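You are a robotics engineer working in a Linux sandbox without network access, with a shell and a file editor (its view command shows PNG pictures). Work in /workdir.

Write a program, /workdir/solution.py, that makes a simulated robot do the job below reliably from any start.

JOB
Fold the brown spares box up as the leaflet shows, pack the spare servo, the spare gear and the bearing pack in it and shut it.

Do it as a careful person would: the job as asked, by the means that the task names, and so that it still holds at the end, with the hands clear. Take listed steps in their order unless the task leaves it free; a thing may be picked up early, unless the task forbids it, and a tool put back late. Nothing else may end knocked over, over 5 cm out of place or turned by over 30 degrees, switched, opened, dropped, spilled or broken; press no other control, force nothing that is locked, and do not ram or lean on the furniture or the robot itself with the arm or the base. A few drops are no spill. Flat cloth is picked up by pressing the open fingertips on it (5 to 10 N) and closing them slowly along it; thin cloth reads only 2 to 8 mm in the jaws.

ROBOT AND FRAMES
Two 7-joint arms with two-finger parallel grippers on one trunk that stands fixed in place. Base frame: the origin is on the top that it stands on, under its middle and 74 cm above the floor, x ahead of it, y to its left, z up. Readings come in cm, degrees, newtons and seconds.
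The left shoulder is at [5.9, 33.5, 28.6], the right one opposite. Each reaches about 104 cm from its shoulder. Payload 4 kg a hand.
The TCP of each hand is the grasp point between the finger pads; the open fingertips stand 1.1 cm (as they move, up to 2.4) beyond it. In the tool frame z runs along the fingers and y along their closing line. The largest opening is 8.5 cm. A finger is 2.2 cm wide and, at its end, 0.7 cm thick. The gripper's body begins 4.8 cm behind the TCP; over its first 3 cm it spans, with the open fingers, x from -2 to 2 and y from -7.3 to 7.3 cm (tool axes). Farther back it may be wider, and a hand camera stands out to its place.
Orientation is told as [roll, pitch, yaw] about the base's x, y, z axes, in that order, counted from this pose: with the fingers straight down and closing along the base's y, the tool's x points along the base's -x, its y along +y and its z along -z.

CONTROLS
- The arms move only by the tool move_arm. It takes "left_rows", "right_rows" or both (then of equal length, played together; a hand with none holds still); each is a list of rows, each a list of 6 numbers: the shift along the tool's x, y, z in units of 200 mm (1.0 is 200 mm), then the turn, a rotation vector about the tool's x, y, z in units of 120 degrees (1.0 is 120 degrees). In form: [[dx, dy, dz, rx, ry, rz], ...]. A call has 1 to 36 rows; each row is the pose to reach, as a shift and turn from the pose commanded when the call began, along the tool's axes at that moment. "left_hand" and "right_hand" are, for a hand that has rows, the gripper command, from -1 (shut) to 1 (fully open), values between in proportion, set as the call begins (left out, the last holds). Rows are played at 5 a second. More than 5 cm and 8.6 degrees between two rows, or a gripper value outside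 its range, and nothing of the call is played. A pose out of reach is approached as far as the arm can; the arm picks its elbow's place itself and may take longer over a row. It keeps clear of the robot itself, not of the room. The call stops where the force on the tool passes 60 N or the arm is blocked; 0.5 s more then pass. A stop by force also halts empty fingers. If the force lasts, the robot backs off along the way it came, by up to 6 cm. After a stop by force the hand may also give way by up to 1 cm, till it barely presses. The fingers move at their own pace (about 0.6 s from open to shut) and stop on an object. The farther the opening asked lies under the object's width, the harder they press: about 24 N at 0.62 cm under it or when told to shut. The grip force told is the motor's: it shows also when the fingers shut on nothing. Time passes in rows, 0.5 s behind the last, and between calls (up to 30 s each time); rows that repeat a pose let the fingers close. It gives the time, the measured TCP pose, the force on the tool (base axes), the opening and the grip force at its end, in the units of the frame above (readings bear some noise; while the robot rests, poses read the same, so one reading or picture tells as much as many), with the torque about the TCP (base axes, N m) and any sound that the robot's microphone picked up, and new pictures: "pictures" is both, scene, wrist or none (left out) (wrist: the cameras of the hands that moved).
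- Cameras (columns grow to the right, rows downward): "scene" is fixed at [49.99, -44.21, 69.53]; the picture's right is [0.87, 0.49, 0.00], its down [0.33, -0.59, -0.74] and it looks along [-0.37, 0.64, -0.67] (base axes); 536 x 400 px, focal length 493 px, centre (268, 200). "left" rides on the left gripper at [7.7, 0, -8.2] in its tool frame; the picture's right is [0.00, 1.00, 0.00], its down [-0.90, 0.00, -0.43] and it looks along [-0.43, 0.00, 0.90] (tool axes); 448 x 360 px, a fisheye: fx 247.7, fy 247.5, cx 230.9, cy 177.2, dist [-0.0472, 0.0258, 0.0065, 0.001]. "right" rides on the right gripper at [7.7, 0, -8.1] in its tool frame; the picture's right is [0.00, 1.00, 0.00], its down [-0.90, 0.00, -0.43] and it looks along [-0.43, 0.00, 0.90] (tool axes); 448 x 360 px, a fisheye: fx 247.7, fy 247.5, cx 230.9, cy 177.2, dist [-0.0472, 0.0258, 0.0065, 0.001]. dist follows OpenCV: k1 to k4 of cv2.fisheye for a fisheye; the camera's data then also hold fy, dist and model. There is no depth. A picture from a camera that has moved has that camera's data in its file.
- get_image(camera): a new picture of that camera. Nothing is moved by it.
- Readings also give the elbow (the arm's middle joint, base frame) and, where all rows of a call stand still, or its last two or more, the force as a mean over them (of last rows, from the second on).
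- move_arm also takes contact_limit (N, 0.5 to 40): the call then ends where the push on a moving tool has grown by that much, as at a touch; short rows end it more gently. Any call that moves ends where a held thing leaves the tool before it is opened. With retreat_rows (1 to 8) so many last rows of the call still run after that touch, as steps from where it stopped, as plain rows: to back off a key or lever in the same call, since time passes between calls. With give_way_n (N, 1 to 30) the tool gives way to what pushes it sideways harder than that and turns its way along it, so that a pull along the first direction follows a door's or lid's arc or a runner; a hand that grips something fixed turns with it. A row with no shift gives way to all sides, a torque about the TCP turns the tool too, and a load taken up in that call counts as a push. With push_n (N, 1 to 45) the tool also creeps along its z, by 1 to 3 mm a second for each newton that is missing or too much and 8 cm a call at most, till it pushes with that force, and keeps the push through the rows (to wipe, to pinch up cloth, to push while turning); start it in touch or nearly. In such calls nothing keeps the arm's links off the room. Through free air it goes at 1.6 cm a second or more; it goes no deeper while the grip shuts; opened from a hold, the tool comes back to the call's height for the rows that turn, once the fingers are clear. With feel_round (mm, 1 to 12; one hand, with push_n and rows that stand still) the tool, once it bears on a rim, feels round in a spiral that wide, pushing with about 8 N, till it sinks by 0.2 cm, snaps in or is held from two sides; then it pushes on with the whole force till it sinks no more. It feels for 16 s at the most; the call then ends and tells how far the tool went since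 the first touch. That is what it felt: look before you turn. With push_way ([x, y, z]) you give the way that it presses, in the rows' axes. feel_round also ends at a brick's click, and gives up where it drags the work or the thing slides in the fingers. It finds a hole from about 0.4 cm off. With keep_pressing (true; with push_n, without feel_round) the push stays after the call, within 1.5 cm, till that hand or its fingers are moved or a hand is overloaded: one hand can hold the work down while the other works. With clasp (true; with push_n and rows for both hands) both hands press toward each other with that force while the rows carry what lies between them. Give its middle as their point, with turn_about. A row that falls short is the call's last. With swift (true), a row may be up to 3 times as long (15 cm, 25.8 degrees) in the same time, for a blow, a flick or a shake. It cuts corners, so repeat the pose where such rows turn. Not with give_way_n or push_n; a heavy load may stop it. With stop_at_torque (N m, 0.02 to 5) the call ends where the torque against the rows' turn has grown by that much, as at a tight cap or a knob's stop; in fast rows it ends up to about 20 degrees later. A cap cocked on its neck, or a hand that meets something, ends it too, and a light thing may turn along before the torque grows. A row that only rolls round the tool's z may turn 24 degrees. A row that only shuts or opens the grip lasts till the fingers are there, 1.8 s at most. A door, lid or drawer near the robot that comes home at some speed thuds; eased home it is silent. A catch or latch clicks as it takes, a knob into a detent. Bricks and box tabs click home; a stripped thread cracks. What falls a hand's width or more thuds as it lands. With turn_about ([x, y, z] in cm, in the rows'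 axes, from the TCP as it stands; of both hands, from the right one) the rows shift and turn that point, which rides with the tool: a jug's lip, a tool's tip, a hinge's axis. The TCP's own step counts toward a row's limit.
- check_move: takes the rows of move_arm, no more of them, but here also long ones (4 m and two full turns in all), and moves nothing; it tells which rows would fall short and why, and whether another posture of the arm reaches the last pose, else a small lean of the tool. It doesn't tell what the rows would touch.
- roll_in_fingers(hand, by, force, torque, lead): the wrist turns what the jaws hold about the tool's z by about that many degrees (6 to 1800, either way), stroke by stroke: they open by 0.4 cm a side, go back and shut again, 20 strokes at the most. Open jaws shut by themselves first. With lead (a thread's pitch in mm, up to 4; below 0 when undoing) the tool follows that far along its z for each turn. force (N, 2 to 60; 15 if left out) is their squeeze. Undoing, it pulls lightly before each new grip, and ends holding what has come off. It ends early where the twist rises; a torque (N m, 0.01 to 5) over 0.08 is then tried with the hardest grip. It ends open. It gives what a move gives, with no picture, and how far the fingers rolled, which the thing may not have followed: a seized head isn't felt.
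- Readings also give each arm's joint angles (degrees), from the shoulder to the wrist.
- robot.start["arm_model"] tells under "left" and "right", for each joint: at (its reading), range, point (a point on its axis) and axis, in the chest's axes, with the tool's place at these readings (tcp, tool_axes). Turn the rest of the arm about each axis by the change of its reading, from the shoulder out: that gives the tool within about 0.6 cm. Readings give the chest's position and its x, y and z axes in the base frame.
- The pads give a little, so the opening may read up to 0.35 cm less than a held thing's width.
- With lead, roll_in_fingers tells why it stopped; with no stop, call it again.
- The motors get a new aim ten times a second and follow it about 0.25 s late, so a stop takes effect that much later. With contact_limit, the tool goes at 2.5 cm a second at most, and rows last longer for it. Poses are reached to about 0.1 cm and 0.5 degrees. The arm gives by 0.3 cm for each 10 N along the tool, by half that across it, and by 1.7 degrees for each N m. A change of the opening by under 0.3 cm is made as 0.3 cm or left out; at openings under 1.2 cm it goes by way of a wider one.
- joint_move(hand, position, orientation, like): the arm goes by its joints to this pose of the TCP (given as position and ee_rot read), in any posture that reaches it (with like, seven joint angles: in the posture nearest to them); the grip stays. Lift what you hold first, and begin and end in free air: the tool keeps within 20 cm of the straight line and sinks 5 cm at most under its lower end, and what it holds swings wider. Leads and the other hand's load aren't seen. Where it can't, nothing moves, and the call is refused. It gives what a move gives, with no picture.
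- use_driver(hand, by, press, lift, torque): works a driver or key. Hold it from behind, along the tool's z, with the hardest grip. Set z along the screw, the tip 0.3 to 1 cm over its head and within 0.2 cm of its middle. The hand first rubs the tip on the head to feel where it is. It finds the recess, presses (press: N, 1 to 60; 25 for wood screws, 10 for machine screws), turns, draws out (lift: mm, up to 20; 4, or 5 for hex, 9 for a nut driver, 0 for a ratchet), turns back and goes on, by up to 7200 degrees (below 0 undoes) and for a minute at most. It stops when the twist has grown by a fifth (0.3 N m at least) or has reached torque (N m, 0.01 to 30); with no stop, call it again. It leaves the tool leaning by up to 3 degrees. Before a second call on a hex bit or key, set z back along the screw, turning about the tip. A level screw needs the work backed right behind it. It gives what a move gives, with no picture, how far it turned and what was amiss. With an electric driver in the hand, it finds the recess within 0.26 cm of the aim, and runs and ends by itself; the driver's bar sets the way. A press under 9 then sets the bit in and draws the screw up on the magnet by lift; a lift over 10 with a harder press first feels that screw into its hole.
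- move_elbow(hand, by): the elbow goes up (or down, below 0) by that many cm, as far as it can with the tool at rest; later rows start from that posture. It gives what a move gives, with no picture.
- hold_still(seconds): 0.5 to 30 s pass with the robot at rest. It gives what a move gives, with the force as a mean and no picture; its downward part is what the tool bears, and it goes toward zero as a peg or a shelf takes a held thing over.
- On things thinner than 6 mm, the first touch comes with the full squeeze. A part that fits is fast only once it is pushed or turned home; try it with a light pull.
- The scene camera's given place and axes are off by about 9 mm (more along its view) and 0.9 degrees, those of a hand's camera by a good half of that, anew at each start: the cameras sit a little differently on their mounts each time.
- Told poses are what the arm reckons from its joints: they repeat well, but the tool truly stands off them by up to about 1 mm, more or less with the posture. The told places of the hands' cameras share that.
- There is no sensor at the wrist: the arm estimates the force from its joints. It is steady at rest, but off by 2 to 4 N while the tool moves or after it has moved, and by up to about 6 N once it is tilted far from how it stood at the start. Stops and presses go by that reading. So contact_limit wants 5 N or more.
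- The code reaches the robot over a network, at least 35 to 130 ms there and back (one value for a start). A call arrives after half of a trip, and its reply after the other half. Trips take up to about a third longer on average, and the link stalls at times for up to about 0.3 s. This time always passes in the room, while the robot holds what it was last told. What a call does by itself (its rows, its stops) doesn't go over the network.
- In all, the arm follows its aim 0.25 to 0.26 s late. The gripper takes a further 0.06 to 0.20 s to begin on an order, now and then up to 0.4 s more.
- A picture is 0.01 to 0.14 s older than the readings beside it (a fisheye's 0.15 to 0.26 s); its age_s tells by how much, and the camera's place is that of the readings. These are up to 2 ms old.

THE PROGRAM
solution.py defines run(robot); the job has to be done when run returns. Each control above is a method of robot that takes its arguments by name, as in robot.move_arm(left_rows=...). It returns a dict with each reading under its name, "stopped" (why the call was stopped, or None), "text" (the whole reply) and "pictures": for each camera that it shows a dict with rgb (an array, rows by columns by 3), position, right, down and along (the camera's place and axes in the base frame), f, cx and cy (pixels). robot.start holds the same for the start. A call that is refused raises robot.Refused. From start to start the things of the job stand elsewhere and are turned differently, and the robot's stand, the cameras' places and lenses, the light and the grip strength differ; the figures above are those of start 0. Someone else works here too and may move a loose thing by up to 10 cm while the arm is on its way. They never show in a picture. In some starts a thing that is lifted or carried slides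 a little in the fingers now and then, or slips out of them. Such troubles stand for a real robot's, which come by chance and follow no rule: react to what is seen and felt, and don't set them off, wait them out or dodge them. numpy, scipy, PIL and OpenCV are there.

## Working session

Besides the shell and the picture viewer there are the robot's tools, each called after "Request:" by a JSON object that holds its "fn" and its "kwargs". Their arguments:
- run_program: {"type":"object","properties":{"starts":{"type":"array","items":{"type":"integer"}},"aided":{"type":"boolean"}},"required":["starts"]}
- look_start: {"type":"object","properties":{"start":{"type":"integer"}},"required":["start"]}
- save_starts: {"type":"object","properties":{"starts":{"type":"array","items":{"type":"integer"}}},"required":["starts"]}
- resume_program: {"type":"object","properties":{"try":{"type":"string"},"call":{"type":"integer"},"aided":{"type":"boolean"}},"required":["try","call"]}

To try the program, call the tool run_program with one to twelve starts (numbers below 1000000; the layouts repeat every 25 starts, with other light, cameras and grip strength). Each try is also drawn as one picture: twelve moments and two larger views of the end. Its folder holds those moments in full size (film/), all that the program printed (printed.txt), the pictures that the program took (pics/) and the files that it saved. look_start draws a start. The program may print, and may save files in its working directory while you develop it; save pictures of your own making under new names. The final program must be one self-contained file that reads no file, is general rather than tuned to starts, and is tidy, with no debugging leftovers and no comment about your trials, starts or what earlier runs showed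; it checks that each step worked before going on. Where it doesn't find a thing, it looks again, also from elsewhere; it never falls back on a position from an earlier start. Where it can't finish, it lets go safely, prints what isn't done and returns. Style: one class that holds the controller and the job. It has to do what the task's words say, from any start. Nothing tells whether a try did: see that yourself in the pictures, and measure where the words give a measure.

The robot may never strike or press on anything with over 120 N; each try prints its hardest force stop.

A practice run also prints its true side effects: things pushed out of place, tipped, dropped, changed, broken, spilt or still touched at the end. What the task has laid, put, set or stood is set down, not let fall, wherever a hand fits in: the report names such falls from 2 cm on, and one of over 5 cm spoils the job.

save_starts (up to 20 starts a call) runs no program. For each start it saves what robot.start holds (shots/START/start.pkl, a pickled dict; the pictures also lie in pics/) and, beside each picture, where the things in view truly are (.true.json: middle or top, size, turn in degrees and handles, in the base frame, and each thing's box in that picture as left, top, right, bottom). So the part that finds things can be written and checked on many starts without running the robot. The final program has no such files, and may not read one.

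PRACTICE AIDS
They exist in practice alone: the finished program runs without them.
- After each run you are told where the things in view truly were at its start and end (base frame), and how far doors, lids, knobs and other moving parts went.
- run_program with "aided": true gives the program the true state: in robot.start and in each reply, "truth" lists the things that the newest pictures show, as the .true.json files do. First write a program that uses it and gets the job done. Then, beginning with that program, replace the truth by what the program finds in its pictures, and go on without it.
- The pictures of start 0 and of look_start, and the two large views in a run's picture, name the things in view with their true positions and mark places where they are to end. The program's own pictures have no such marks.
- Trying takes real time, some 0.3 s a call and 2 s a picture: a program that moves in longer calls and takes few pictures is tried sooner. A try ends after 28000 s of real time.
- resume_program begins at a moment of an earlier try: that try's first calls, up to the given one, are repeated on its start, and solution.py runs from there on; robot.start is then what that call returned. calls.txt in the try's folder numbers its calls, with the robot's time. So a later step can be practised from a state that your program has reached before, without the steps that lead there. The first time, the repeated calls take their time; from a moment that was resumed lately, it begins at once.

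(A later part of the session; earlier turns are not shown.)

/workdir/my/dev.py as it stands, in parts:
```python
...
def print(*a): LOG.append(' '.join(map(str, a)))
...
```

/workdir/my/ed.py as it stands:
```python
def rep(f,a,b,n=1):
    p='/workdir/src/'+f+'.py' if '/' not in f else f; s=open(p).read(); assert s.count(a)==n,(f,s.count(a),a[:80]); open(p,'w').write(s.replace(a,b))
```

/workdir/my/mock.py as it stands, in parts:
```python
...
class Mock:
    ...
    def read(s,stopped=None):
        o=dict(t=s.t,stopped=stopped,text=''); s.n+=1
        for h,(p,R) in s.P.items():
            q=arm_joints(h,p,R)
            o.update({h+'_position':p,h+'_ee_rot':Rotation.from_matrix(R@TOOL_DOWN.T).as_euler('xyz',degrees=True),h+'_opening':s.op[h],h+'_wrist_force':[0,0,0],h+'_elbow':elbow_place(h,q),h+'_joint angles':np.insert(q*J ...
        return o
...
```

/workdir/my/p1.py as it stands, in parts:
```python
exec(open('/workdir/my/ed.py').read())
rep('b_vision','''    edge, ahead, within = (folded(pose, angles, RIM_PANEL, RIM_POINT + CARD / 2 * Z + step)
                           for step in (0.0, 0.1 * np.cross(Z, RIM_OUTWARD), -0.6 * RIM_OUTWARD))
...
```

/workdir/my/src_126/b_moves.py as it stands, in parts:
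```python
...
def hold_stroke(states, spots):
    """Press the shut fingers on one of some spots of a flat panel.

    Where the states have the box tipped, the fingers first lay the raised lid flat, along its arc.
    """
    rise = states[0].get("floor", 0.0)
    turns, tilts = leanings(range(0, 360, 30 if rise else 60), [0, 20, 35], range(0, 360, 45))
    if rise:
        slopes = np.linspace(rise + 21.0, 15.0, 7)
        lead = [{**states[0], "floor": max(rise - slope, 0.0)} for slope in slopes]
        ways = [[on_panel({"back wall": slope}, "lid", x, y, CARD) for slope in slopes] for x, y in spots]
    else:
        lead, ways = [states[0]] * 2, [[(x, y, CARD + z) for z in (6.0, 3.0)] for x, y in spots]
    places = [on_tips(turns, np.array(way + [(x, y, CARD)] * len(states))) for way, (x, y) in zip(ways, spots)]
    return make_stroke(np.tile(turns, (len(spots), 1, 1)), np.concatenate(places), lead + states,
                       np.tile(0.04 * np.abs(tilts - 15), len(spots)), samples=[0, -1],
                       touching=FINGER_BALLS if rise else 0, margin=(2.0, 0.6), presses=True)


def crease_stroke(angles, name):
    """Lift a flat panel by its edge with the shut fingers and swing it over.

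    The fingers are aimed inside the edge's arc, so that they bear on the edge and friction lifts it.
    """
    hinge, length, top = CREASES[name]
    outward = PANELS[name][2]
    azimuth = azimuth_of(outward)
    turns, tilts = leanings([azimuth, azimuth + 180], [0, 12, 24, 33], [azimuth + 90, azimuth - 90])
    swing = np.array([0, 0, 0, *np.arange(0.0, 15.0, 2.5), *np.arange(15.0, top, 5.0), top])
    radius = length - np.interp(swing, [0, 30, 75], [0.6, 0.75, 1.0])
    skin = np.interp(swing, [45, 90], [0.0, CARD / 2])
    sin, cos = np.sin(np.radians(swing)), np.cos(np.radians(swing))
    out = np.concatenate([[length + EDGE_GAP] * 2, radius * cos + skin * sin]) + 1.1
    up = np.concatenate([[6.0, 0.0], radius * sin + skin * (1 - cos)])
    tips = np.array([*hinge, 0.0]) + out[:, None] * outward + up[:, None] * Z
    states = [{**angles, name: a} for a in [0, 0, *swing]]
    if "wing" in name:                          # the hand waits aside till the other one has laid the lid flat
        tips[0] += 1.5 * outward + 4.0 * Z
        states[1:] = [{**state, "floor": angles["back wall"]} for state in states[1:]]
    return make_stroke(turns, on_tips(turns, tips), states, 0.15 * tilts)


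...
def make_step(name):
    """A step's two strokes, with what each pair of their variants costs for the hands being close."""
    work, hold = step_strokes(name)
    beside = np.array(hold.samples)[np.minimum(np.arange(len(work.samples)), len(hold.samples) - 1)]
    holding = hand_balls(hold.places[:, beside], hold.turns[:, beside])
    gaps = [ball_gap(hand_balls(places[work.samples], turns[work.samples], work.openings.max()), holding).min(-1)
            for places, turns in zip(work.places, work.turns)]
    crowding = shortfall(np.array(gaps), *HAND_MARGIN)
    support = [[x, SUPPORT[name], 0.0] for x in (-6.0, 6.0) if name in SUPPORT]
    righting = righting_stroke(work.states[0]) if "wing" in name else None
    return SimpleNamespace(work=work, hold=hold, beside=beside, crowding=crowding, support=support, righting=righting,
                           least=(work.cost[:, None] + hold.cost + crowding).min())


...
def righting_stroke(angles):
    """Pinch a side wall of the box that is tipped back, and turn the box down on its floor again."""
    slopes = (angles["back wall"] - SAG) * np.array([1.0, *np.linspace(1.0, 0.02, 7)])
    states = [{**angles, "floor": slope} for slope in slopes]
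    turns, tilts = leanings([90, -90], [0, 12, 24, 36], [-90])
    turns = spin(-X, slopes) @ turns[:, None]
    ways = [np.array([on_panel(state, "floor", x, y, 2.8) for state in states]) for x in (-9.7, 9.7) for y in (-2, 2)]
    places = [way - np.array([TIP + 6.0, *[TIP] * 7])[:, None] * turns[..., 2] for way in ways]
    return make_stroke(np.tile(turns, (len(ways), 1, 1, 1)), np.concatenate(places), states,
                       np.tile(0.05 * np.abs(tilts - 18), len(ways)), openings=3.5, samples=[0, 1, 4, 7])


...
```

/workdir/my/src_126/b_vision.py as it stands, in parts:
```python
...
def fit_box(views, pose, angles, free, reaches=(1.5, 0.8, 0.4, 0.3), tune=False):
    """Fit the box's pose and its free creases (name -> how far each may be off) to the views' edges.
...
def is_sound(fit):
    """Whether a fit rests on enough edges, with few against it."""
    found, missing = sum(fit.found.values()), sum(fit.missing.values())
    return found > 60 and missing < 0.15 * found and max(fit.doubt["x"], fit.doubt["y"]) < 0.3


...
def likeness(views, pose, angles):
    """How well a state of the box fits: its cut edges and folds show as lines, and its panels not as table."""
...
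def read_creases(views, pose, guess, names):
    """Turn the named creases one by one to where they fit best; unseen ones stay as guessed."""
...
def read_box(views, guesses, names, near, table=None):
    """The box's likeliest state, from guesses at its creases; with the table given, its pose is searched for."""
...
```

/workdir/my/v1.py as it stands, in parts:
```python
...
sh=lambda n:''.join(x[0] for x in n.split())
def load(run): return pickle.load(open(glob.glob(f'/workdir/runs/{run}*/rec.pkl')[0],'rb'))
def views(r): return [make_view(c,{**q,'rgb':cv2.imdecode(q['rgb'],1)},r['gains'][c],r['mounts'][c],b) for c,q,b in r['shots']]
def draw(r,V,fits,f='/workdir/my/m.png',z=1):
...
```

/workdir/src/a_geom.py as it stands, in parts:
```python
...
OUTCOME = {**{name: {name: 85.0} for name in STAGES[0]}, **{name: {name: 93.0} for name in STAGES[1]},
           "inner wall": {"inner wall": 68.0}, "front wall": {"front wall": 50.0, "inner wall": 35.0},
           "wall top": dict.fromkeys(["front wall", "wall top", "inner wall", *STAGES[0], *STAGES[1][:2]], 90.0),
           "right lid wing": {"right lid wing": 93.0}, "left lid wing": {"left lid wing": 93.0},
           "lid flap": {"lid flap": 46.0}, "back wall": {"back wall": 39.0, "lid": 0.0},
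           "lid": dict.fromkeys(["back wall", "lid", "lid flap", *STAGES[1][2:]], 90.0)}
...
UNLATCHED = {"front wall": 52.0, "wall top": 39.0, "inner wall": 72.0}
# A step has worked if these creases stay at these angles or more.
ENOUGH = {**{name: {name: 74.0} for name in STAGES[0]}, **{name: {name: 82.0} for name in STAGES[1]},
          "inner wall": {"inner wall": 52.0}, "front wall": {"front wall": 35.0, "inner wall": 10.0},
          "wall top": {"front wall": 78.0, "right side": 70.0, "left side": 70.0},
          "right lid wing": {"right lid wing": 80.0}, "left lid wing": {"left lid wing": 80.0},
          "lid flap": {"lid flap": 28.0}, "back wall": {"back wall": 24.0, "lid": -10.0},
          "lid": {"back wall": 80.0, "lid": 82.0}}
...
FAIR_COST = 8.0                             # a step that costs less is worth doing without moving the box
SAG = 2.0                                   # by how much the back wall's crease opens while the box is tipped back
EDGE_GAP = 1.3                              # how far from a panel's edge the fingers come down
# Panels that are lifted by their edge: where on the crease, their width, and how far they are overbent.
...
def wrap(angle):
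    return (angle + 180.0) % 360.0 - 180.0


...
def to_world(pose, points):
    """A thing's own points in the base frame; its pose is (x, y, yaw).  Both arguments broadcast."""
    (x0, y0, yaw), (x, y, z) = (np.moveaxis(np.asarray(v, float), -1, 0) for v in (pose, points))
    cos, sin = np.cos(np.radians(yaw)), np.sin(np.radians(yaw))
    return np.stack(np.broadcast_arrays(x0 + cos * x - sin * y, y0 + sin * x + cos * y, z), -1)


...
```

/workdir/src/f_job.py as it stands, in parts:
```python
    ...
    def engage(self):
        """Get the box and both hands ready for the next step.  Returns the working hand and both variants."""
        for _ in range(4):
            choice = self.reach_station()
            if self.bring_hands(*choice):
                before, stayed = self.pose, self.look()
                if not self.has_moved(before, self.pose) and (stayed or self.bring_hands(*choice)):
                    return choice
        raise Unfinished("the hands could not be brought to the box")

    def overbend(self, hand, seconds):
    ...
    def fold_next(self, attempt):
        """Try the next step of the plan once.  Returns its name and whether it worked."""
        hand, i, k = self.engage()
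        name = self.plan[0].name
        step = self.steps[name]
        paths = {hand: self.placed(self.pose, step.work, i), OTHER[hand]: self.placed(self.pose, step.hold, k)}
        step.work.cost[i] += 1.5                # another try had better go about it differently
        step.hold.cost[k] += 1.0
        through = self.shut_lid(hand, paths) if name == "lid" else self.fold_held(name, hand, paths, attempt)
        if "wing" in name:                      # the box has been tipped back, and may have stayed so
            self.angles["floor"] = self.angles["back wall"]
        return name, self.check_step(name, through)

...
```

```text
truly, parts that move: brown spares box right front ear turns from 90 (shut) to 0 (open) degrees: -0 at the start, -13.5 to 158.3 on the way, 89.6 at the end; brown spares box right side turns from 90 (shut) to 0 (open) degrees: 0 at the start, 0 to 141 on the way, 89.7 at the end; brown spares box right back ear turns from 90 (shut) to 0 (open) degrees: 0 at the start, -13.5 to 155.2 on the way, 89.4 at the end; brown spares box right lid wing turns from 90 (shut) to 0 (open) degrees: 0 at the start, 0 to 162.8 on the way, 96.6 at the end; brown spares box front wall turns from 90 (shut) to 0 (open) degrees: -0 at the start, -0 to 91.2 on the way, 89.5 at the end; brown spares box wall top turns from 90 (shut) to 0 (open) degrees: -0 at the start, -2 to 91.2 on the way, 86 at the end; brown spares box inner wall turns from 90 (shut) to 0 (open) degrees: 0 at the start, 0 to 125.3 on the way, 94.5 at the end; brown spares box lid flap turns from 90 (shut) to 0 (open) degrees: 0 at the start, 0 to 94.4 on the way, 83.6 at the end
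FINISHED

start 6015: the program ran to its end; ended at 1462 s after 773 calls; force stops 0; side effects: none; picture: runs/132_start6015/film.png
truly, at the start (base frame, cm): brown spares box middle [17.2, -12.7, 0.2], turned 21.0 degrees; spare servo middle [17.1, -41.4, 1.0], turned 6.0 degrees; brown spares box inside top [17.2, -12.5, 0.3], turned 21.0 degrees; spare gear middle [24.8, -49.9, 1.0], turned 98.0 degrees; bearing pack middle [24.4, 26.4, 1.1], turned 161.0 degrees; brown spares box right side middle [28.5, -8.4, 0.2], turned to 0.0 degrees (shut 90.0, open 0.0); brown spares box right front ear middle [32.2, -17.9, 0.2], turned to -0.0 degrees (shut 90.0, open 0.0); brown spares box right back ear middle [24.9, 1.0, 0.2], turned to 0.0 degrees (shut 90.0, open 0.0)
truly, at the end (base frame, cm): brown spares box middle [23.3, -35.0, 4.7], turned 6.0 degrees; spare servo middle [17.9, -57.8, 1.0], turned -61.0 degrees; brown spares box inside top [23.3, -34.7, 4.7], turned 6.0 degrees; spare gear middle [6.0, -54.1, 1.0], turned 39.0 degrees; bearing pack middle [-13.9, 45.8, 1.1], turned -60.0 degrees; brown spares box front wall middle [23.8, -39.7, 11.2], turned to 89.4 degrees (shut 90.0, open 0.0); brown spares box wall top middle [23.7, -38.0, 12.9], turned to 88.3 degrees (shut 90.0, open 0.0); box leaflet middle [-18.0, -3.1, 13.3], turned 93.0 degrees; brown spares box inner wall middle [23.8, -39.1, 10.8], turned to 90.8 degrees (shut 90.0, open 0.0); brown spares box left lid wing middle [12.3, -17.6, 2.0], turned to 93.8 degrees (shut 90.0, open 0.0); brown spares box left side middle [13.5, -34.6, 6.6], turned to 89.1 degrees (shut 90.0, open 0.0); brown spares box left back ear middle [15.6, -28.5, 2.4], turned to 92.2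 degrees (shut 90.0, open 0.0); brown spares box lid flap middle [20.4, -8.6, 1.8], turned to 50.5 degrees (shut 90.0, open 0.0); brown spares box lid middle [21.3, -16.9, 0.2], turned to 0.4 degrees (shut 90.0, open 0.0); brown spares box back wall middle [22.4, -26.4, 0.2], turned to 36.3 degrees (shut 90.0, open 0.0); brown spares box right side middle [32.7, -32.5, 6.6], turned to 90.0 degrees (shut 90.0, open 0.0)
truly, parts that move: brown spares box right side turns from 90 (shut) to 0 (open) degrees: 0 at the start, 0 to 138.9 on the way, 90 at the end; brown spares box right front ear turns from 90 (shut) to 0 (open) degrees: -0 at the start, -9 to 160 on the way, 89.6 at the end; brown spares box right back ear turns from 90 (shut) to 0 (open) degrees: 0 at the start, -9 to 154.1 on the way, 91.2 at the end; brown spares box inner wall turns from 90 (shut) to 0 (open) degrees: 0 at the start, 0 to 124.8 on the way, 90.8 at the end; brown spares box wall top turns from 90 (shut) to 0 (open) degrees: -0 at the start, -2.1 to 89.8 on the way, 88.3 at the end; brown spares box left front ear turns from 90 (shut) to 0 (open) degrees: -0 at the start, -6.6 to 156.3 on the way, 89.6 at the end; brown spares box front wall turns from 90 (shut) to 0 (open) degrees: -0 at the start, -0 to 91.2 on the way, 89.4 at the end; brown spares box left side turns from 90 (shut) to 0 (open) degrees: 0 at the start, 0 to 137.7 on the way, 89.1 at the end
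UNFINISHED Unfinished('the box was lost from sight') 773 ['do_steps:2287', 'fold_next:2252', 'check_step:2260', 'look:1815']

start 6017: the program ran to its end; ended at 1585 s after 893 calls; force stops 0; side effects: none; picture: runs/132_start6017/film.png
truly, at the start (base frame, cm): brown spares box middle [24.3, -27.3, 0.2], turned -21.0 degrees; spare servo middle [27.9, -55.9, 1.0], turned 52.0 degrees; brown spares box inside top [24.4, -27.2, 0.3], turned -21.0 degrees; spare gear middle [15.7, -67.7, 1.0], turned 92.0 degrees; bearing pack middle [15.6, 24.1, 1.1], turned 143.0 degrees; brown spares box right front ear middle [31.8, -41.3, 0.2], turned to -0.0 degrees (shut 90.0, open 0.0); brown spares box right side middle [35.6, -31.7, 0.2], turned to 0.0 degrees (shut 90.0, open 0.0); brown spares box right lid wing middle [41.9, -12.8, 0.2], turned to 0.0 degrees (shut 90.0, open 0.0); brown spares box lid flap middle [34.8, -0.6, 0.2], turned to 0.0 degrees (shut 90.0, open 0.0); brown spares box wall top middle [19.7, -39.3, 0.2], turned to -0.0 degrees (shut 90.0, open 0.0); brown spares box front wall middle [20.6, -36.7, 0.2], turned to -0.0 degrees (shut 90.0, open 0.0); brown spares box inner wall middle [18.7, -41.8, 0.2], turned to -0.0 degrees (shut 90.0, open 0.0); brown spares box right back ear middle [39.2, -22.4, 0.2], turned to 0.0 degrees (shut 90.0, open 0.0); brown spares box lid middle [31.5, -9.1, 0.2], turned to -0.0 degrees (shut 90.0, open 0.0)
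truly, at the end (base frame, cm): brown spares box middle [27.5, 18.4, 0.2], turned -172.0 degrees; brown spares box inside top [27.5, 18.2, 0.3], turned -172.0 degrees
truly, parts that move: brown spares box right front ear turns from 90 (shut) to 0 (open) degrees: -0 at the start, -10.3 to 160.7 on the way, 89.6 at the end; brown spares box right side turns from 90 (shut) to 0 (open) degrees: 0 at the start, 0 to 139.4 on the way, 89.7 at the end; brown spares box right lid wing turns from 90 (shut) to 0 (open) degrees: 0 at the start, 0 to 157.6 on the way, 93.5 at the end; brown spares box lid flap turns from 90 (shut) to 0 (open) degrees: 0 at the start, 0 to 95.7 on the way, 84.2 at the end; brown spares box wall top turns from 90 (shut) to 0 (open) degrees: -0 at the start, -2.3 to 89.9 on the way, 85.7 at the end; brown spares box front wall turns from 90 (shut) to 0 (open) degrees: -0 at the start, -0.3 to 91.3 on the way, 89.4 at the end; brown spares box inner wall turns from 90 (shut) to 0 (open) degrees: -0 at the start, -0 to 125.6 on the way, 93.7 at the end; brown spares box right back ear turns from 90 (shut) to 0 (open) degrees: 0 at the start, -10.2 to 157.1 on the way, 89.4 at the end
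FINISHED

start 6019: the program ran to its end; ended at 1215 s after 618 calls; force stops 0; side effects: none; picture: runs/132_start6019/film.png
truly, at the start (base frame, cm): brown spares box middle [12.1, 14.6, 0.2], turned -4.0 degrees; spare servo middle [23.1, -25.3, 1.0], turned -91.0 degrees; brown spares box inside top [12.1, 14.8, 0.3], turned -4.0 degrees; spare gear middle [16.0, -18.2, 1.0], turned 5.0 degrees; bearing pack middle [30.1, 54.3, 1.1], turned -180.0 degrees; brown spares box right front ear middle [23.5, 3.6, 0.2], turned to -0.0 degrees (shut 90.0, open 0.0); brown spares box right side middle [24.1, 13.8, 0.2], turned to 0.0 degrees (shut 90.0, open 0.0); brown spares box right lid wing middle [24.4, 33.8, 0.2], turned to 0.0 degrees (shut 90.0, open 0.0); brown spares box wall top middle [11.3, 1.8, 0.2], turned to -0.0 degrees (shut 90.0, open 0.0); brown spares box inner wall middle [11.1, -0.9, 0.2], turned to 0.0 degrees (shut 90.0, open 0.0); brown spares box front wall middle [11.5, 4.5, 0.2], turned to -0.0 degrees (shut 90.0, open 0.0); brown spares box right back ear middle [24.8, 23.8, 0.2], turned to 0.0 degrees (shut 90.0, open 0.0); brown spares box lid flap middle [13.9, 43.3, 0.2], turned to 0.0 degrees (shut 90.0, open 0.0)
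truly, at the end (base frame, cm): brown spares box middle [27.4, -12.4, 4.7], turned -3.0 degrees; spare servo middle [2.0, -14.0, 1.0], turned -120.0 degrees; brown spares box inside top [27.4, -12.1, 4.7], turned -3.0 degrees; spare gear middle [-9.8, -37.8, 1.0], turned -173.0 degrees; bearing pack middle [30.1, 54.3, 1.1], turned -180.0 degrees; box leaflet middle [-16.5, 27.6, 13.3], turned 84.0 degrees; brown spares box left lid wing middle [17.4, 6.7, 0.3], turned to 0.5 degrees (shut 90.0, open 0.0); brown spares box left side middle [17.8, -10.4, 6.6], turned to 89.3 degrees (shut 90.0, open 0.0); brown spares box left back ear middle [20.8, -4.7, 2.3], turned to 91.4 degrees (shut 90.0, open 0.0); brown spares box lid flap middle [28.9, 14.1, 1.9], turned to 49.7 degrees (shut 90.0, open 0.0); brown spares box lid middle [28.4, 5.8, 0.3], turned to 0.9 degrees (shut 90.0, open 0.0); brown spares box wall top middle [27.2, -15.4, 12.9], turned to 90.9 degrees (shut 90.0, open 0.0); brown spares box back wall middle [27.9, -3.8, 0.2], turned to 36.3 degrees (shut 90.0, open 0.0); brown spares box inner wall middle [27.1, -16.5, 10.8], turned to 88.3 degrees (shut 90.0, open 0.0); brown spares box front wall middle [27.1, -17.1, 11.2], turned to 89.4 degrees (shut 90.0, open 0.0)
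truly, parts that move: brown spares box right front ear turns from 90 (shut) to 0 (open) degrees: -0 at the start, -18.3 to 161.2 on the way, 89.6 at the end; brown spares box right side turns from 90 (shut) to 0 (open) degrees: 0 at the start, 0 to 142.6 on the way, 89.4 at the end; brown spares box right lid wing turns from 90 (shut) to 0 (open) degrees: 0 at the start, 0 to 162.5 on the way, 97.5 at the end; brown spares box wall top turns from 90 (shut) to 0 (open) degrees: -0 at the start, -0.6 to 92.3 on the way, 90.9 at the end; brown spares box inner wall turns from 90 (shut) to 0 (open) degrees: 0 at the start, 0 to 125.3 on the way, 88.3 at the end; brown spares box front wall turns from 90 (shut) to 0 (open) degrees: -0 at the start, -0.7 to 91.2 on the way, 89.4 at the end; brown spares box right back ear turns from 90 (shut) to 0 (open) degrees: 0 at the start, -18.2 to 157.7 on the way, 93.5 at the end; brown spares box lid flap turns from 90 (shut) to 0 (open) degrees: 0 at the start, 0 to 96.1 on the way, 49.7 at the end
UNFINISHED Unfinished('the box was lost from sight') 618 ['do_steps:2287', 'fold_next:2252', 'check_step:2260', 'look:1815']

start 6021: the program ran to its end; ended at 1617 s after 921 calls; force stops 0; side effects: none; picture: runs/132_start6021/film.png
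truly, at the start (base frame, cm): brown spares box middle [19.6, -4.7, 0.2], turned -14.0 degrees; spare servo middle [21.2, -30.4, 1.0], turned 49.0 degrees; brown spares box inside top [19.6, -4.5, 0.3], turned -14.0 degrees; spare gear middle [0.6, -24.8, 1.0], turned 7.0 degrees; bearing pack middle [20.4, 36.5, 1.1], turned 2.0 degrees; brown spares box right back ear middle [33.7, 2.2, 0.2], turned to 0.0 degrees (shut 90.0, open 0.0); brown spares box right lid wing middle [35.0, 12.1, 0.2], turned to 0.0 degrees (shut 90.0, open 0.0); brown spares box right side middle [31.3, -7.5, 0.2], turned to 0.0 degrees (shut 90.0, open 0.0); brown spares box back wall middle [22.0, 5.1, 0.2], turned to -0.0 degrees (shut 90.0, open 0.0); brown spares box lid middle [24.2, 14.4, 0.2], turned to -0.0 degrees (shut 90.0, open 0.0); brown spares box right front ear middle [28.9, -17.5, 0.2], turned to -0.0 degrees (shut 90.0, open 0.0); brown spares box lid flap middle [26.4, 23.2, 0.2], turned to 0.0 degrees (shut 90.0, open 0.0); brown spares box front wall middle [17.2, -14.5, 0.2], turned to -0.0 degrees (shut 90.0, open 0.0); brown spares box left back ear middle [10.3, 7.9, 0.2], turned to 0.0 degrees (shut 90.0, open 0.0); brown spares box left lid wing middle [13.6, 17.3, 0.2], turned to 0.0 degrees (shut 90.0, open 0.0); brown spares box wall top middle [16.6, -17.1, 0.2], turned to -0.0 degrees (shut 90.0, open 0.0)
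truly, at the end (base frame, cm): brown spares box inside top [22.9, -37.6, 0.3], turned 0.0 degrees
truly, parts that move: brown spares box right back ear turns from 90 (shut) to 0 (open) degrees: 0 at the start, -11.4 to 155 on the way, 89.4 at the end; brown spares box right lid wing turns from 90 (shut) to 0 (open) degrees: 0 at the start, 0 to 159.8 on the way, 94.8 at the end; brown spares box right side turns from 90 (shut) to 0 (open) degrees: 0 at the start, 0 to 140 on the way, 89.9 at the end; brown spares box back wall turns from 90 (shut) to 0 (open) degrees: -0 at the start, -0.1 to 90.6 on the way, 87.5 at the end; brown spares box lid turns from 90 (shut) to 0 (open) degrees: -0 at the start, -0.2 to 94.8 on the way, 94.8 at the end; brown spares box right front ear turns from 90 (shut) to 0 (open) degrees: -0 at the start, -11.5 to 161.1 on the way, 89.6 at the end; brown spares box lid flap turns from 90 (shut) to 0 (open) degrees: 0 at the start, 0 to 94.8 on the way, 83.3 at the end; brown spares box front wall turns from 90 (shut) to 0 (open) degrees: -0 at the start, -0 to 91.3 on the way, 89.5 at the end
FINISHED

start 6022: the program ran to its end; ended at 1191 s after 602 calls; force stops 0; side effects: none; picture: runs/132_start6022/film.png
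truly, at the start (base frame, cm): brown spares box middle [25.5, -21.3, 0.2], turned 12.0 degrees; spare servo middle [25.2, -60.3, 1.0], turned 97.0 degrees; brown spares box inside top [25.4, -21.1, 0.3], turned 12.0 degrees; spare gear middle [26.5, -52.2, 1.0], turned 30.0 degrees; bearing pack middle [26.1, 18.0, 1.1], turned -119.0 degrees; brown spares box right back ear middle [35.2, -9.0, 0.2], turned to 0.0 degrees (shut 90.0, open 0.0); brown spares box right lid wing middle [32.1, 0.5, 0.2], turned to 0.0 degrees (shut 90.0, open 0.0); brown spares box right side middle [37.3, -18.8, 0.2], turned to 0.0 degrees (shut 90.0, open 0.0); brown spares box back wall middle [23.4, -11.4, 0.2], turned to -0.0 degrees (shut 90.0, open 0.0); brown spares box inner wall middle [28.7, -36.5, 0.2], turned to 0.0 degrees (shut 90.0, open 0.0); brown spares box lid middle [21.4, -2.1, 0.2], turned to 0.0 degrees (shut 90.0, open 0.0); brown spares box wall top middle [28.1, -33.8, 0.2], turned to -0.0 degrees (shut 90.0, open 0.0); brown spares box right front ear middle [39.4, -28.8, 0.2], turned to -0.0 degrees (shut 90.0, open 0.0); brown spares box lid flap middle [19.5, 6.8, 0.2], turned to 0.0 degrees (shut 90.0, open 0.0); brown spares box front wall middle [27.5, -31.1, 0.2], turned to -0.0 degrees (shut 90.0, open 0.0); brown spares box left lid wing middle [10.6, -4.1, 0.2], turned to 0.0 degrees (shut 90.0, open 0.0)
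truly, at the end (base frame, cm): brown spares box middle [31.5, 11.3, 4.7], turned 11.0 degrees; spare servo middle [25.2, -60.3, 1.0], turned 97.0 degrees; brown spares box inside top [31.5, 11.5, 4.7], turned 11.0 degrees; spare gear middle [26.5, -52.2, 1.0], turned 30.0 degrees; bearing pack middle [2.1, 14.0, 1.1], turned -60.0 degrees; brown spares box front wall middle [32.5, 6.6, 11.2], turned to 89.4 degrees (shut 90.0, open 0.0); brown spares box wall top middle [32.1, 8.3, 12.9], turned to 88.5 degrees (shut 90.0, open 0.0); brown spares box left side middle [21.8, 10.8, 6.6], turned to 89.1 degrees (shut 90.0, open 0.0)
truly, parts that move: brown spares box right back ear turns from 90 (shut) to 0 (open) degrees: 0 at the start, -13.7 to 157.5 on the way, 92.9 at the end; brown spares box right lid wing turns from 90 (shut) to 0 (open) degrees: 0 at the start, 0 to 159.6 on the way, 95.7 at the end; brown spares box right side turns from 90 (shut) to 0 (open) degrees: 0 at the start, 0 to 141.1 on the way, 89.1 at the end; brown spares box back wall turns from 90 (shut) to 0 (open) degrees: -0 at the start, -0.1 to 87.8 on the way, 36.3 at the end; brown spares box inner wall turns from 90 (shut) to 0 (open) degrees: 0 at the start, 0 to 125.6 on the way, 90.6 at the end; brown spares box lid turns from 90 (shut) to 0 (open) degrees: 0 at the start, -0.2 to 16.1 on the way, 1.1 at the end; brown spares box wall top turns from 90 (shut) to 0 (open) degrees: -0 at the start, -2 to 89.8 on the way, 88.5 at the end; brown spares box right front ear turns from 90 (shut) to 0 (open) degrees: -0 at the start, -13.7 to 162.5 on the way, 89.6 at the end
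UNFINISHED Unfinished('the box was lost from sight') 602 ['do_steps:2287', 'fold_next:2252', 'check_step:2260', 'look:1815']
```

```bash
cd /workdir; cat > my/v19.py <<'E'
exec(open('/workdir/my/v1.py').read().split("if __name__")[0])
k=0
for run in sorted(glob.glob('/workdir/runs/13[012]_*')):
    for r in pickle.load(open(run+'/rec.pkl','rb')):
        pose,A=r['prior']; step=r['step']
        if not A.get('floor') or not step: continue
        V=views(r); names=list(ENOUGH[step]); T=r['truth'][1]
        o=f"{run[-13:]} {r['n']} {'C' if r['close'] else ' '} bw {A['back wall']:.0f}/{T.get('back wall',-1):.0f} lid {A['lid']:.0f}/{T.get('lid',-1):.0f} lf {A['lid flap']:.0f} w {T.get(step,-1):.0f}"
        fs=[]
        for g in ({**A,**OUTCOME[step],'floor':0},{**A,**OUTCOME[step]},{**A,**OUTCOME[step],'floor':37,'back wall':37,'lid':0}):
            f=read_box(V,[g],names,pose); fs.append(f)
            o+=f" | L{likeness(V,f.pose,f.angles):.0f} +{sum(f.found.values())} -{sum(f.missing.values())} d{max(f.doubt['x'],f.doubt['y']):.2f} w{f.angles[step]:.0f} mv{np.abs(wrap(f.pose-pose))@[1,1,.2]:.1f}"
        print(o,flush=True)
        if run[-4:]+str(r['n']) in sys.argv[1:]: draw(r,V,[(fs[1].pose,fs[1].angles)],f=f'/workdir/my/o{k}.png'); k+=1
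E
python my/v19.py 6004711 6009599
```

```text
130_start6002 81   bw 33/37 lid 10/2 lf 36 w 94 | L-982 +33 -157 d0.21 w94 mv4.3 | L267 +172 -12 d0.05 w109 mv1.6 | L427 +203 -5 d0.06 w93 mv0.7
130_start6002 95 C bw 33/37 lid 10/2 lf 36 w 94 | L-914 +79 -150 d0.11 w98 mv2.3 | L328 +204 -17 d0.07 w106 mv0.3 | L508 +267 -0 d0.05 w92 mv1.3
130_start6002 182   bw 33/37 lid 10/-1 lf 36 w -1 | L-1116 +52 -185 d0.16 w110 mv3.7 | L151 +174 -47 d0.07 w99 mv2.3 | L434 +197 -11 d0.06 w82 mv1.7
130_start6002 204 C bw 33/37 lid 10/-1 lf 36 w -1 | L-1684 +33 -279 d0.13 w76 mv2.3 | L284 +173 -37 d0.06 w120 mv0.2 | L674 +188 -0 d0.06 w95 mv0.9
131_start6023 80   bw 41/38 lid -1/-0 lf 56 w 94 | L-685 +36 -89 d0.11 w90 mv6.1 | L202 +103 -10 d0.06 w120 mv0.5 | L272 +155 -2 d0.05 w95 mv0.6
131_start6023 96 C bw 41/38 lid -1/-0 lf 56 w 94 | L-550 +66 -94 d0.10 w76 mv4.8 | L267 +121 -1 d0.10 w93 mv0.5 | L390 +193 -0 d0.07 w94 mv0.8
131_start6023 149   bw 41/38 lid -1/-0 lf 56 w 95 | L-849 +51 -91 d0.46 w92 mv8.8 | L166 +107 -9 d0.05 w104 mv0.5 | L285 +154 -6 d0.04 w96 mv0.4
131_start6023 164 C bw 41/38 lid -1/-0 lf 56 w 95 | L-489 +142 -109 d0.04 w120 mv4.6 | L217 +179 -0 d0.04 w112 mv0.3 | L362 +231 -0 d0.04 w112 mv1.1
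132_start6004 711   bw 32/36 lid 10/0 lf 46 w -1 | L-1071 +17 -127 d2.68 w34 mv9.3 | L-178 +176 -38 d0.17 w100 mv1.3 | L486 +244 -5 d0.07 w98 mv0.3
132_start6005 621   bw 31/38 lid 10/-0 lf 43 w 96 | L-1358 +37 -214 d0.19 w-8 mv1.3 | L-132 +143 -73 d0.08 w82 mv1.3 | L328 +227 -2 d0.06 w93 mv0.4
132_start6008 562   bw 30/33 lid 15/5 lf 44 w 97 | L343 +235 -0 d0.06 w100 mv0.5 | L-628 +63 -97 d0.16 w82 mv1.8 | L-926 +28 -101 d0.23 w6 mv9.0
132_start6008 578 C bw 30/33 lid 15/5 lf 44 w 97 | L448 +131 -8 d0.09 w96 mv1.2 | L-561 +98 -101 d0.12 w68 mv5.5 | L-735 +85 -99 d0.17 w116 mv7.0
132_start6008 678   bw 30/-1 lid 15/-1 lf 44 w 96 | L-464 +117 -66 d0.21 w120 mv3.0 | L119 +141 -38 d0.11 w113 mv2.1 | L103 +131 -31 d0.08 w94 mv2.7
132_start6009 599   bw 33/37 lid 9/1 lf 46 w 96 | L-1018 +49 -210 d0.17 w-3 mv4.0 | L-13 +146 -49 d0.11 w120 mv1.1 | L509 +260 -1 d0.07 w98 mv0.5
132_start6010 643   bw 38/38 lid 4/-0 lf 50 w 95 | L-219 +75 -46 d0.34 w90 mv1.2 | L331 +158 -31 d0.03 w101 mv0.1 | L492 +194 -3 d0.05 w96 mv0.1
132_start6010 654 C bw 38/38 lid 4/-0 lf 50 w 95 | L-506 +26 -101 d0.14 w88 mv1.5 | L350 +172 -10 d0.06 w101 mv0.4 | L446 +198 -0 d0.05 w95 mv0.2
132_start6010 732   bw 38/38 lid 4/-0 lf 50 w 94 | L-637 +47 -80 d0.16 w28 mv7.7 | L363 +160 -14 d0.10 w120 mv1.0 | L579 +184 -0 d0.08 w87 mv0.3
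132_start6010 747 C bw 38/38 lid 4/-0 lf 50 w 94 | L-343 +101 -77 d0.06 w92 mv4.5 | L506 +180 -18 d0.06 w116 mv1.4 | L536 +154 -18 d0.07 w116 mv1.9
132_start6012 759   bw 35/-1 lid 11/-1 lf 43 w -1 | L-684 +9 -112 d0.93 w92 mv6.6 | L-104 +122 -70 d0.11 w120 mv0.7 | L111 +172 -42 d0.09 w94 mv0.7
132_start6013 648   bw 34/36 lid 9/3 lf 45 w -1 | L-580 +31 -60 d0.13 w46 mv3.4 | L193 +144 -39 d0.04 w94 mv0.9 | L342 +151 -6 d0.04 w102 mv0.4
132_start6013 661 C bw 34/36 lid 9/3 lf 45 w 98 | L-872 +56 -154 d0.07 w58 mv3.7 | L169 +184 -20 d0.06 w96 mv1.2 | L488 +225 -2 d0.05 w94 mv0.7
132_start6013 733   bw 34/36 lid 9/3 lf 45 w 95 | L-694 +128 -90 d0.11 w120 mv6.6 | L245 +253 -34 d0.04 w110 mv0.7 | L453 +276 -1 d0.04 w98 mv0.2
132_start6013 752 C bw 34/36 lid 9/3 lf 45 w 95 | L-707 +81 -94 d0.11 w114 mv6.5 | L22 +224 -38 d0.06 w96 mv1.6 | L353 +280 -0 d0.05 w95 mv0.6
132_start6015 644   bw 34/36 lid 8/0 lf 47 w 96 | L-689 +53 -124 d0.16 w92 mv4.5 | L201 +226 -17 d0.09 w118 mv0.6 | L427 +293 -2 d0.05 w98 mv0.4
132_start6015 658 C bw 34/36 lid 8/0 lf 47 w 96 | L-621 +131 -140 d0.09 w78 mv5.8 | L253 +306 -24 d0.06 w118 mv0.4 | L493 +402 -0 d0.05 w97 mv0.4
132_start6015 773   bw 34/36 lid 8/0 lf 47 w 94 | L-592 +102 -116 d0.26 w118 mv5.4 | L101 +208 -36 d0.10 w113 mv0.3 | L405 +276 -5 d0.05 w97 mv0.4
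132_start6017 648   bw 36/37 lid 6/0 lf 44 w 96 | L-419 +53 -102 d0.33 w102 mv3.8 | L188 +185 -21 d0.11 w120 mv0.7 | L445 +223 -2 d0.08 w98 mv0.2
132_start6017 662 C bw 36/37 lid 6/0 lf 44 w 96 | L-371 +161 -68 d0.09 w72 mv5.1 | L216 +296 -18 d0.06 w116 mv0.5 | L424 +348 -1 d0.07 w98 mv0.4
132_start6017 728   bw 36/38 lid 6/0 lf 44 w 94 | L-698 +136 -111 d0.18 w6 mv5.3 | L-35 +204 -18 d0.06 w111 mv1.4 | L412 +265 -3 d0.06 w98 mv0.2
132_start6017 742 C bw 36/38 lid 6/0 lf 44 w 94 | L-485 +81 -94 d0.09 w114 mv3.3 | L122 +282 -8 d0.07 w96 mv1.0 | L443 +336 -4 d0.06 w95 mv1.2
132_start6019 618   bw 30/36 lid 15/1 lf 47 w -1 | L-1374 +64 -187 d0.11 w80 mv7.2 | L-268 +160 -81 d0.14 w120 mv1.9 | L428 +252 -5 d0.06 w98 mv0.2
132_start6021 657   bw 35/37 lid 7/0 lf 50 w 96 | L-1470 +91 -236 d0.15 w88 mv4.8 | L68 +277 -20 d0.07 w114 mv0.9 | L303 +313 -5 d0.04 w98 mv0.4
132_start6021 671 C bw 35/37 lid 7/0 lf 50 w 96 | L-1033 +118 -154 d0.11 w101 mv6.4 | L148 +300 -32 d0.06 w118 mv0.4 | L382 +369 -0 d0.05 w112 mv0.5
132_start6021 767   bw 35/37 lid 7/0 lf 50 w 96 | L-442 +179 -49 d0.11 w120 mv4.6 | L31 +242 -34 d0.06 w113 mv0.7 | L261 +281 -1 d0.05 w100 mv0.4
132_start6021 782 C bw 35/37 lid 7/0 lf 50 w 96 | L-810 +180 -95 d0.07 w90 mv2.1 | L457 +324 -5 d0.05 w100 mv0.4 | L481 +340 -1 d0.05 w97 mv0.3
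132_start6022 602   bw 31/-1 lid 11/-1 lf 45 w -1 | L-902 +125 -128 d0.12 w20 mv4.3 | L-237 +228 -52 d0.11 w120 mv1.4 | L351 +306 -7 d0.07 w97 mv1.1
```

```bash
cd /workdir; python - <<'E'
exec(open('/workdir/my/ed.py').read())
rep('a_geom','''SAG = 2.0                                   # by how much the back wall's crease opens while the box is tipped back
''','')
rep('a_geom','''# A step has worked if these''','''# Those of the box when its raised lid has been laid flat again, which tips it back.
TIPPED = {"floor": 37.0, "back wall": 37.0, "lid": 0.0}
# A step has worked if these''')
rep('b_moves','np.linspace(rise + 21.0, 15.0, 7)','np.linspace(60.0, 15.0, 7)')
rep('b_moves','''[{**state, "floor": angles["back wall"]} for state in states[1:]]''','''[{**state, **TIPPED} for state in states[1:]]''')
rep('b_moves','righting_stroke(work.states[0])','righting_stroke(work.states[-1])')
rep('b_moves','''(angles["back wall"] - SAG) * np.array''','''angles["floor"] * np.array''')
rep('f_job','''            self.angles["floor"] = self.angles["back wall"]
''','''            self.angles.update(TIPPED)
''')
rep('b_vision','''        for _ in range(4):
            fit = fit_box(views, pose, guess, {})
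            if np.abs(fit.pose - pose) @ [1.0, 1.0, 0.2] < 0.6:
                break
            pose = fit.pose
        if names:
            fit = fit_box(views, fit.pose, read_creases(views, fit.pose, guess, names), dict.fromkeys(names, 3.0))
''','''        # The crease under a half-raised lid gives a little whenever the box is handled.
        soft = [name for name in ("floor", "back wall") if 0.0 < guess.get(name, 0.0) < 70.0]
        for _ in range(4):
            fit = fit_box(views, pose, guess, dict.fromkeys(soft, 3.0))
            if np.abs(fit.pose - pose) @ [1.0, 1.0, 0.2] < 0.6:
                break
            pose, guess = fit.pose, fit.angles
        if names:
            angles = read_creases(views, fit.pose, fit.angles, names)
            fit = fit_box(views, fit.pose, angles, dict.fromkeys(soft + names, 3.0))
''')
E
grep -n "SAG\|righting" src/*.py
cat > my/v20.py <<'E'
exec(open('/workdir/my/v1.py').read().split("if __name__")[0])
ns={}; exec(''.join(open(f).read() for f in sorted(glob.glob('/workdir/my/src_126/*.py'))),ns); old_read=ns['read_box']
for run in sorted(glob.glob('/workdir/runs/13[012]_*')+glob.glob('/workdir/runs/126_*'))[int(sys.argv[1])::2]:
    for r in pickle.load(open(run+'/rec.pkl','rb')):
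        pose,A=r['prior']; step=r['step']; P,T=r['truth']
        if step=='lid' or not (A.get('back wall',0)>10 or step=='back wall'): continue
        V=views(r); names=list(ENOUGH.get(step,()))
        if A.get('floor') and step: A={**A,**TIPPED}
        elif A.get('floor'): A={**A,**TIPPED}
        G=[{**A,**OUTCOME[step]},A] if step else [A]
        if A.get('floor'): G=[{**g,'floor':s} for s in (0.0,A['floor']) for g in G]
        o=f"{run[-13:]} {r['n']} {'C' if r['close'] else ' '} {sh(step or '-'):3s} T bw {T.get('back wall',-1):.0f} l {T.get('lid',-1):.0f} w {T.get(step,-1):.0f}"
        for fn in (old_read,read_box):
            f=fn(V,G,names,pose); fl=f.angles.get('floor',0)
            c=to_world(f.pose,[0,7.65*(1-np.cos(np.radians(fl))),0]); e=np.linalg.norm(c[:2]-P[:2]) if P is not None else -1; ey=abs(wrap(f.pose[2]-P[2])) if P is not None else -1
            o+=f" | {'ok ' if is_sound(f) else 'BAD'} +{sum(f.found.values())} -{sum(f.missing.values())} fl {fl:.0f} bw {f.angles['back wall']:.0f} l {f.angles.get('lid',0):.0f} w {f.angles.get(step,-1):.0f} e {e:.2f} {ey:.1f}"
        print(o,flush=True)
E
export OMP_NUM_THREADS=1; python my/v20.py 0 > my/o1.txt & python my/v20.py 1 > my/o2.txt; wait; cat my/o1.txt my/o2.txt | python -c "
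import sys,numpy as np
E=[];
for l in sys.stdin:
    p=l.split('|'); v=[[float(x) for x in q.split()[-2:]] for q in p[1:]]; E.append(v)
    if 'BAD' in l or max(v[0][0],v[1][0])>0.6 or max(v[0][1],v[1][1])>1.8: print(l.rstrip())
E=np.array(E); E=E[E[:,0,0]>=0]; print(len(E),E.mean(0),np.percentile(E,90,axis=0))"
```

```text
src/b_moves.py:262:    righting = righting_stroke(work.states[-1]) if "wing" in name else None
src/b_moves.py:263:    return SimpleNamespace(work=work, hold=hold, beside=beside, crowding=crowding, support=support, righting=righting,
src/b_moves.py:307:def righting_stroke(angles):
src/d_plan.py:34:        if step.righting and all(np.isinf(self.reach_costs(hand, pose, step.righting)).all() for hand in HANDS):
src/f_job.py:49:        stroke = righting_stroke(self.angles)
Still running in the background as job /tmp/bash_jobs.1000/3cb377a8fcb1 (pid 18989).
```

```bash
cat /tmp/bash_jobs.1000/3cb377a8fcb1/stdout | tail -n +5 | cut -c1-200; cat /tmp/bash_jobs.1000/3cb377a8fcb1/stderr | tail -3
```

```text
src/f_job.py:49:        stroke = righting_stroke(self.angles)
126_start6006 658   bw  T bw -1 l -0 w -1 | BAD +108 -17 fl 0 bw 49 l -2 w 49 e 0.03 0.7 | ok  +108 -16 fl 0 bw 50 l -2 w 50 e 0.04 0.8
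130_start6002 137   -   T bw 38 l 3 w -1 | ok  +161 -11 fl 0 bw 33 l 10 w -1 e 0.43 2.5 | ok  +203 -2 fl 0 bw 39 l 10 w -1 e 0.09 0.8
132_start6004 645   -   T bw 37 l 3 w -1 | ok  +243 -11 fl 0 bw 32 l 10 w -1 e 0.31 1.6 | ok  +248 -7 fl 0 bw 34 l 10 w -1 e 0.29 2.0
132_start6008 578 C rlw T bw 33 l 5 w 97 | ok  +244 -1 fl 0 bw 37 l 0 w 100 e 0.27 1.6 | ok  +253 -1 fl -1 bw 37 l 0 w 102 e 0.08 2.3
132_start6008 600   -   T bw 33 l 5 w -1 | ok  +169 -14 fl 0 bw 30 l 15 w -1 e 1.06 1.0 | ok  +199 -0 fl 0 bw 26 l 15 w -1 e 0.16 0.7
132_start6008 610   -   T bw 33 l 5 w -1 | ok  +144 -10 fl 0 bw 30 l 15 w -1 e 0.82 3.2 | ok  +197 -3 fl 0 bw 25 l 15 w -1 e 0.12 0.1
132_start6008 621   -   T bw 33 l 5 w -1 | ok  +140 -11 fl 0 bw 30 l 15 w -1 e 0.89 3.3 | ok  +197 -3 fl 0 bw 25 l 15 w -1 e 0.08 0.4
132_start6008 678   llw T bw -1 l -1 w 96 | BAD +131 -31 fl 37 bw 37 l 0 w 94 e 1.19 1.0 | ok  +191 -5 fl 36 bw 39 l 0 w 101 e 0.13 0.0
132_start6010 747 C rlw T bw 38 l -0 w 94 | ok  +152 -17 fl 37 bw 37 l 0 w 118 e 0.08 2.9 | ok  +211 -18 fl 40 bw 49 l 0 w 118 e 0.35 0.9
126_start6003 619   -   T bw 37 l 4 w -1 | ok  +271 -6 fl 0 bw 39 l 1 w -1 e 0.21 1.9 | ok  +278 -7 fl 0 bw 38 l 1 w -1 e 0.29 1.7
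126_start6014 591   -   T bw 38 l 0 w -1 | ok  +238 -8 fl 0 bw 42 l -2 w -1 e 0.92 0.7 | ok  +265 -2 fl 0 bw 40 l -2 w -1 e 0.38 0.7
126_start6023 640   -   T bw 40 l -0 w -1 | ok  +77 -10 fl 0 bw 52 l 0 w -1 e 0.40 5.1 | ok  +157 -0 fl 0 bw 40 l 0 w -1 e 0.19 0.6
132_start6012 701   -   T bw 38 l 3 w -1 | BAD +162 -27 fl 0 bw 35 l 11 w -1 e 0.01 0.2 | BAD +166 -25 fl 0 bw 36 l 11 w -1 e 0.00 0.0
132_start6012 759   rlw T bw -1 l -1 w -1 | BAD +172 -42 fl 37 bw 37 l 0 w 94 e 0.19 0.2 | BAD +169 -43 fl 36 bw 37 l 0 w 96 e 0.16 0.5
241 [[0.18385892 0.49460581]
 [0.15672199 0.42904564]] [[0.29 1.  ]
 [0.28 0.8 ]]
```

```bash
cd /workdir; grep -A14 "== .* lid flap" runs/132_start6012/log.txt | cut -c1-170 | head -0; tail -32 runs/132_start6012/log.txt | grep -v "posture\|hold \[" | cut -c1-190; cat > my/v21.py <<'E'
exec(open('/workdir/my/v1.py').read().split("if __name__")[0])
r=[r for r in load(sys.argv[1]) if r['n']==int(sys.argv[2])][0]; V=views(r); pose,A=r['prior']; step=r['step']; names=list(ENOUGH.get(step,()))
if A.get('floor'): A={**A,**TIPPED}
f=read_box(V,[{**A,**OUTCOME.get(step,{})}],names,pose); print(f.pose,r['truth'][0],{sh(k):round(v) for k,v in f.angles.items()},{sh(k):round(v) for k,v in r['truth'][1].items()},{sh(k):int(v) for k,v in f.missing.items() if v})
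draw(r,V,[(f.pose,f.angles)])
E
python my/v21.py 132_start6012 759
```

```text
  by right x -0.9 0.0 -0.4 z 0.4 -0.0 -0.9 hold 0.6 4.6 2.9 z -0.2 -0.2 -0.9
  NOTE look took 12 calls
  look 513 [32.9  8.3  9. ] err [-0.22, 0.3, -0.13]  {'iw': (40, 34), 'fw': (45, 50), 'ls': (96, 76)}
== 513 wall top t=1022
  NOTE look took 16 calls
  by right x 0.0 1.0 0.0 z 0.4 -0.0 -0.9 hold 1.0 3.5 2.9 z -0.4 -0.4 -0.8
  roll True peak 22 
    584 heard: click, click
  NOTE look took 16 calls
  look 612 [33.1  8.2 11. ] err [-0.12, 0.18, 0.08]  {'rs': (90, 89), 'fw': (88, 89), 'ls': (89, 89)}
== 612 lid flap t=1242
  by left x 0.0 1.0 -0.0 z -0.2 0.0 -1.0 hold -3.0 17.2 2.7 z 0.0 0.3 -0.9
  edge True -0.05 lag 0.45 z -0.03 F 12.9 2.0 
  look 645 [33.1  8.4 11. ] err [0.01, 0.1, 0.01]  {'lf': (43, 45)}
== 645 back wall t=1306
  by left x -0.0 -1.0 0.0 z -0.2 0.0 -1.0 hold 1.0 -1.0 2.9 z -0.4 0.4 -0.8
  look 675 [33.2  8.5 10. ] err [0.08, -0.12, 0.32]  {'lid': (-1, 3), 'bw': (41, 38)}
  NOTE close ['right', 'right', 'scene']
  look 686 [33.2  8.5 10. ] err [-0.05, 0.08, 0.05]  {'lid': (11, 3), 'bw': (35, 38)}
== 686 right lid wing t=1392
  NOTE look took 10 calls
  by left x 1.0 -0.0 -0.0 z -0.0 -0.2 -1.0 hold -4.9 16.4 3.0 z -0.2 0.2 -0.9
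  edge True -0.19 lag 0.78 z -0.04 F 13.1 -4.8 
UNFINISHED Unfinished('the box was lost from sight') 759 ['do_steps:2287', 'fold_next:2252', 'check_step:2260', 'look:1815']
t=1637 calls=759 real=1829
[33.1  8.8 10.5] [33.  10.3 11. ] {'rs': 90, 'ls': 89, 'rfe': 90, 'rbe': 95, 'lfe': 90, 'lbe': 96, 'iw': 90, 'fw': 88, 'wt': 90, 'lf': 43, 'bw': 37, 'l': 0, 'f': 36, 'rlw': 96} {'iw': 91, 'wt': 89, 'fw': 89, 'ls': 89} {'bw': 7, 'ls': 22, 'lbe': 2, 'llw': 12}
```

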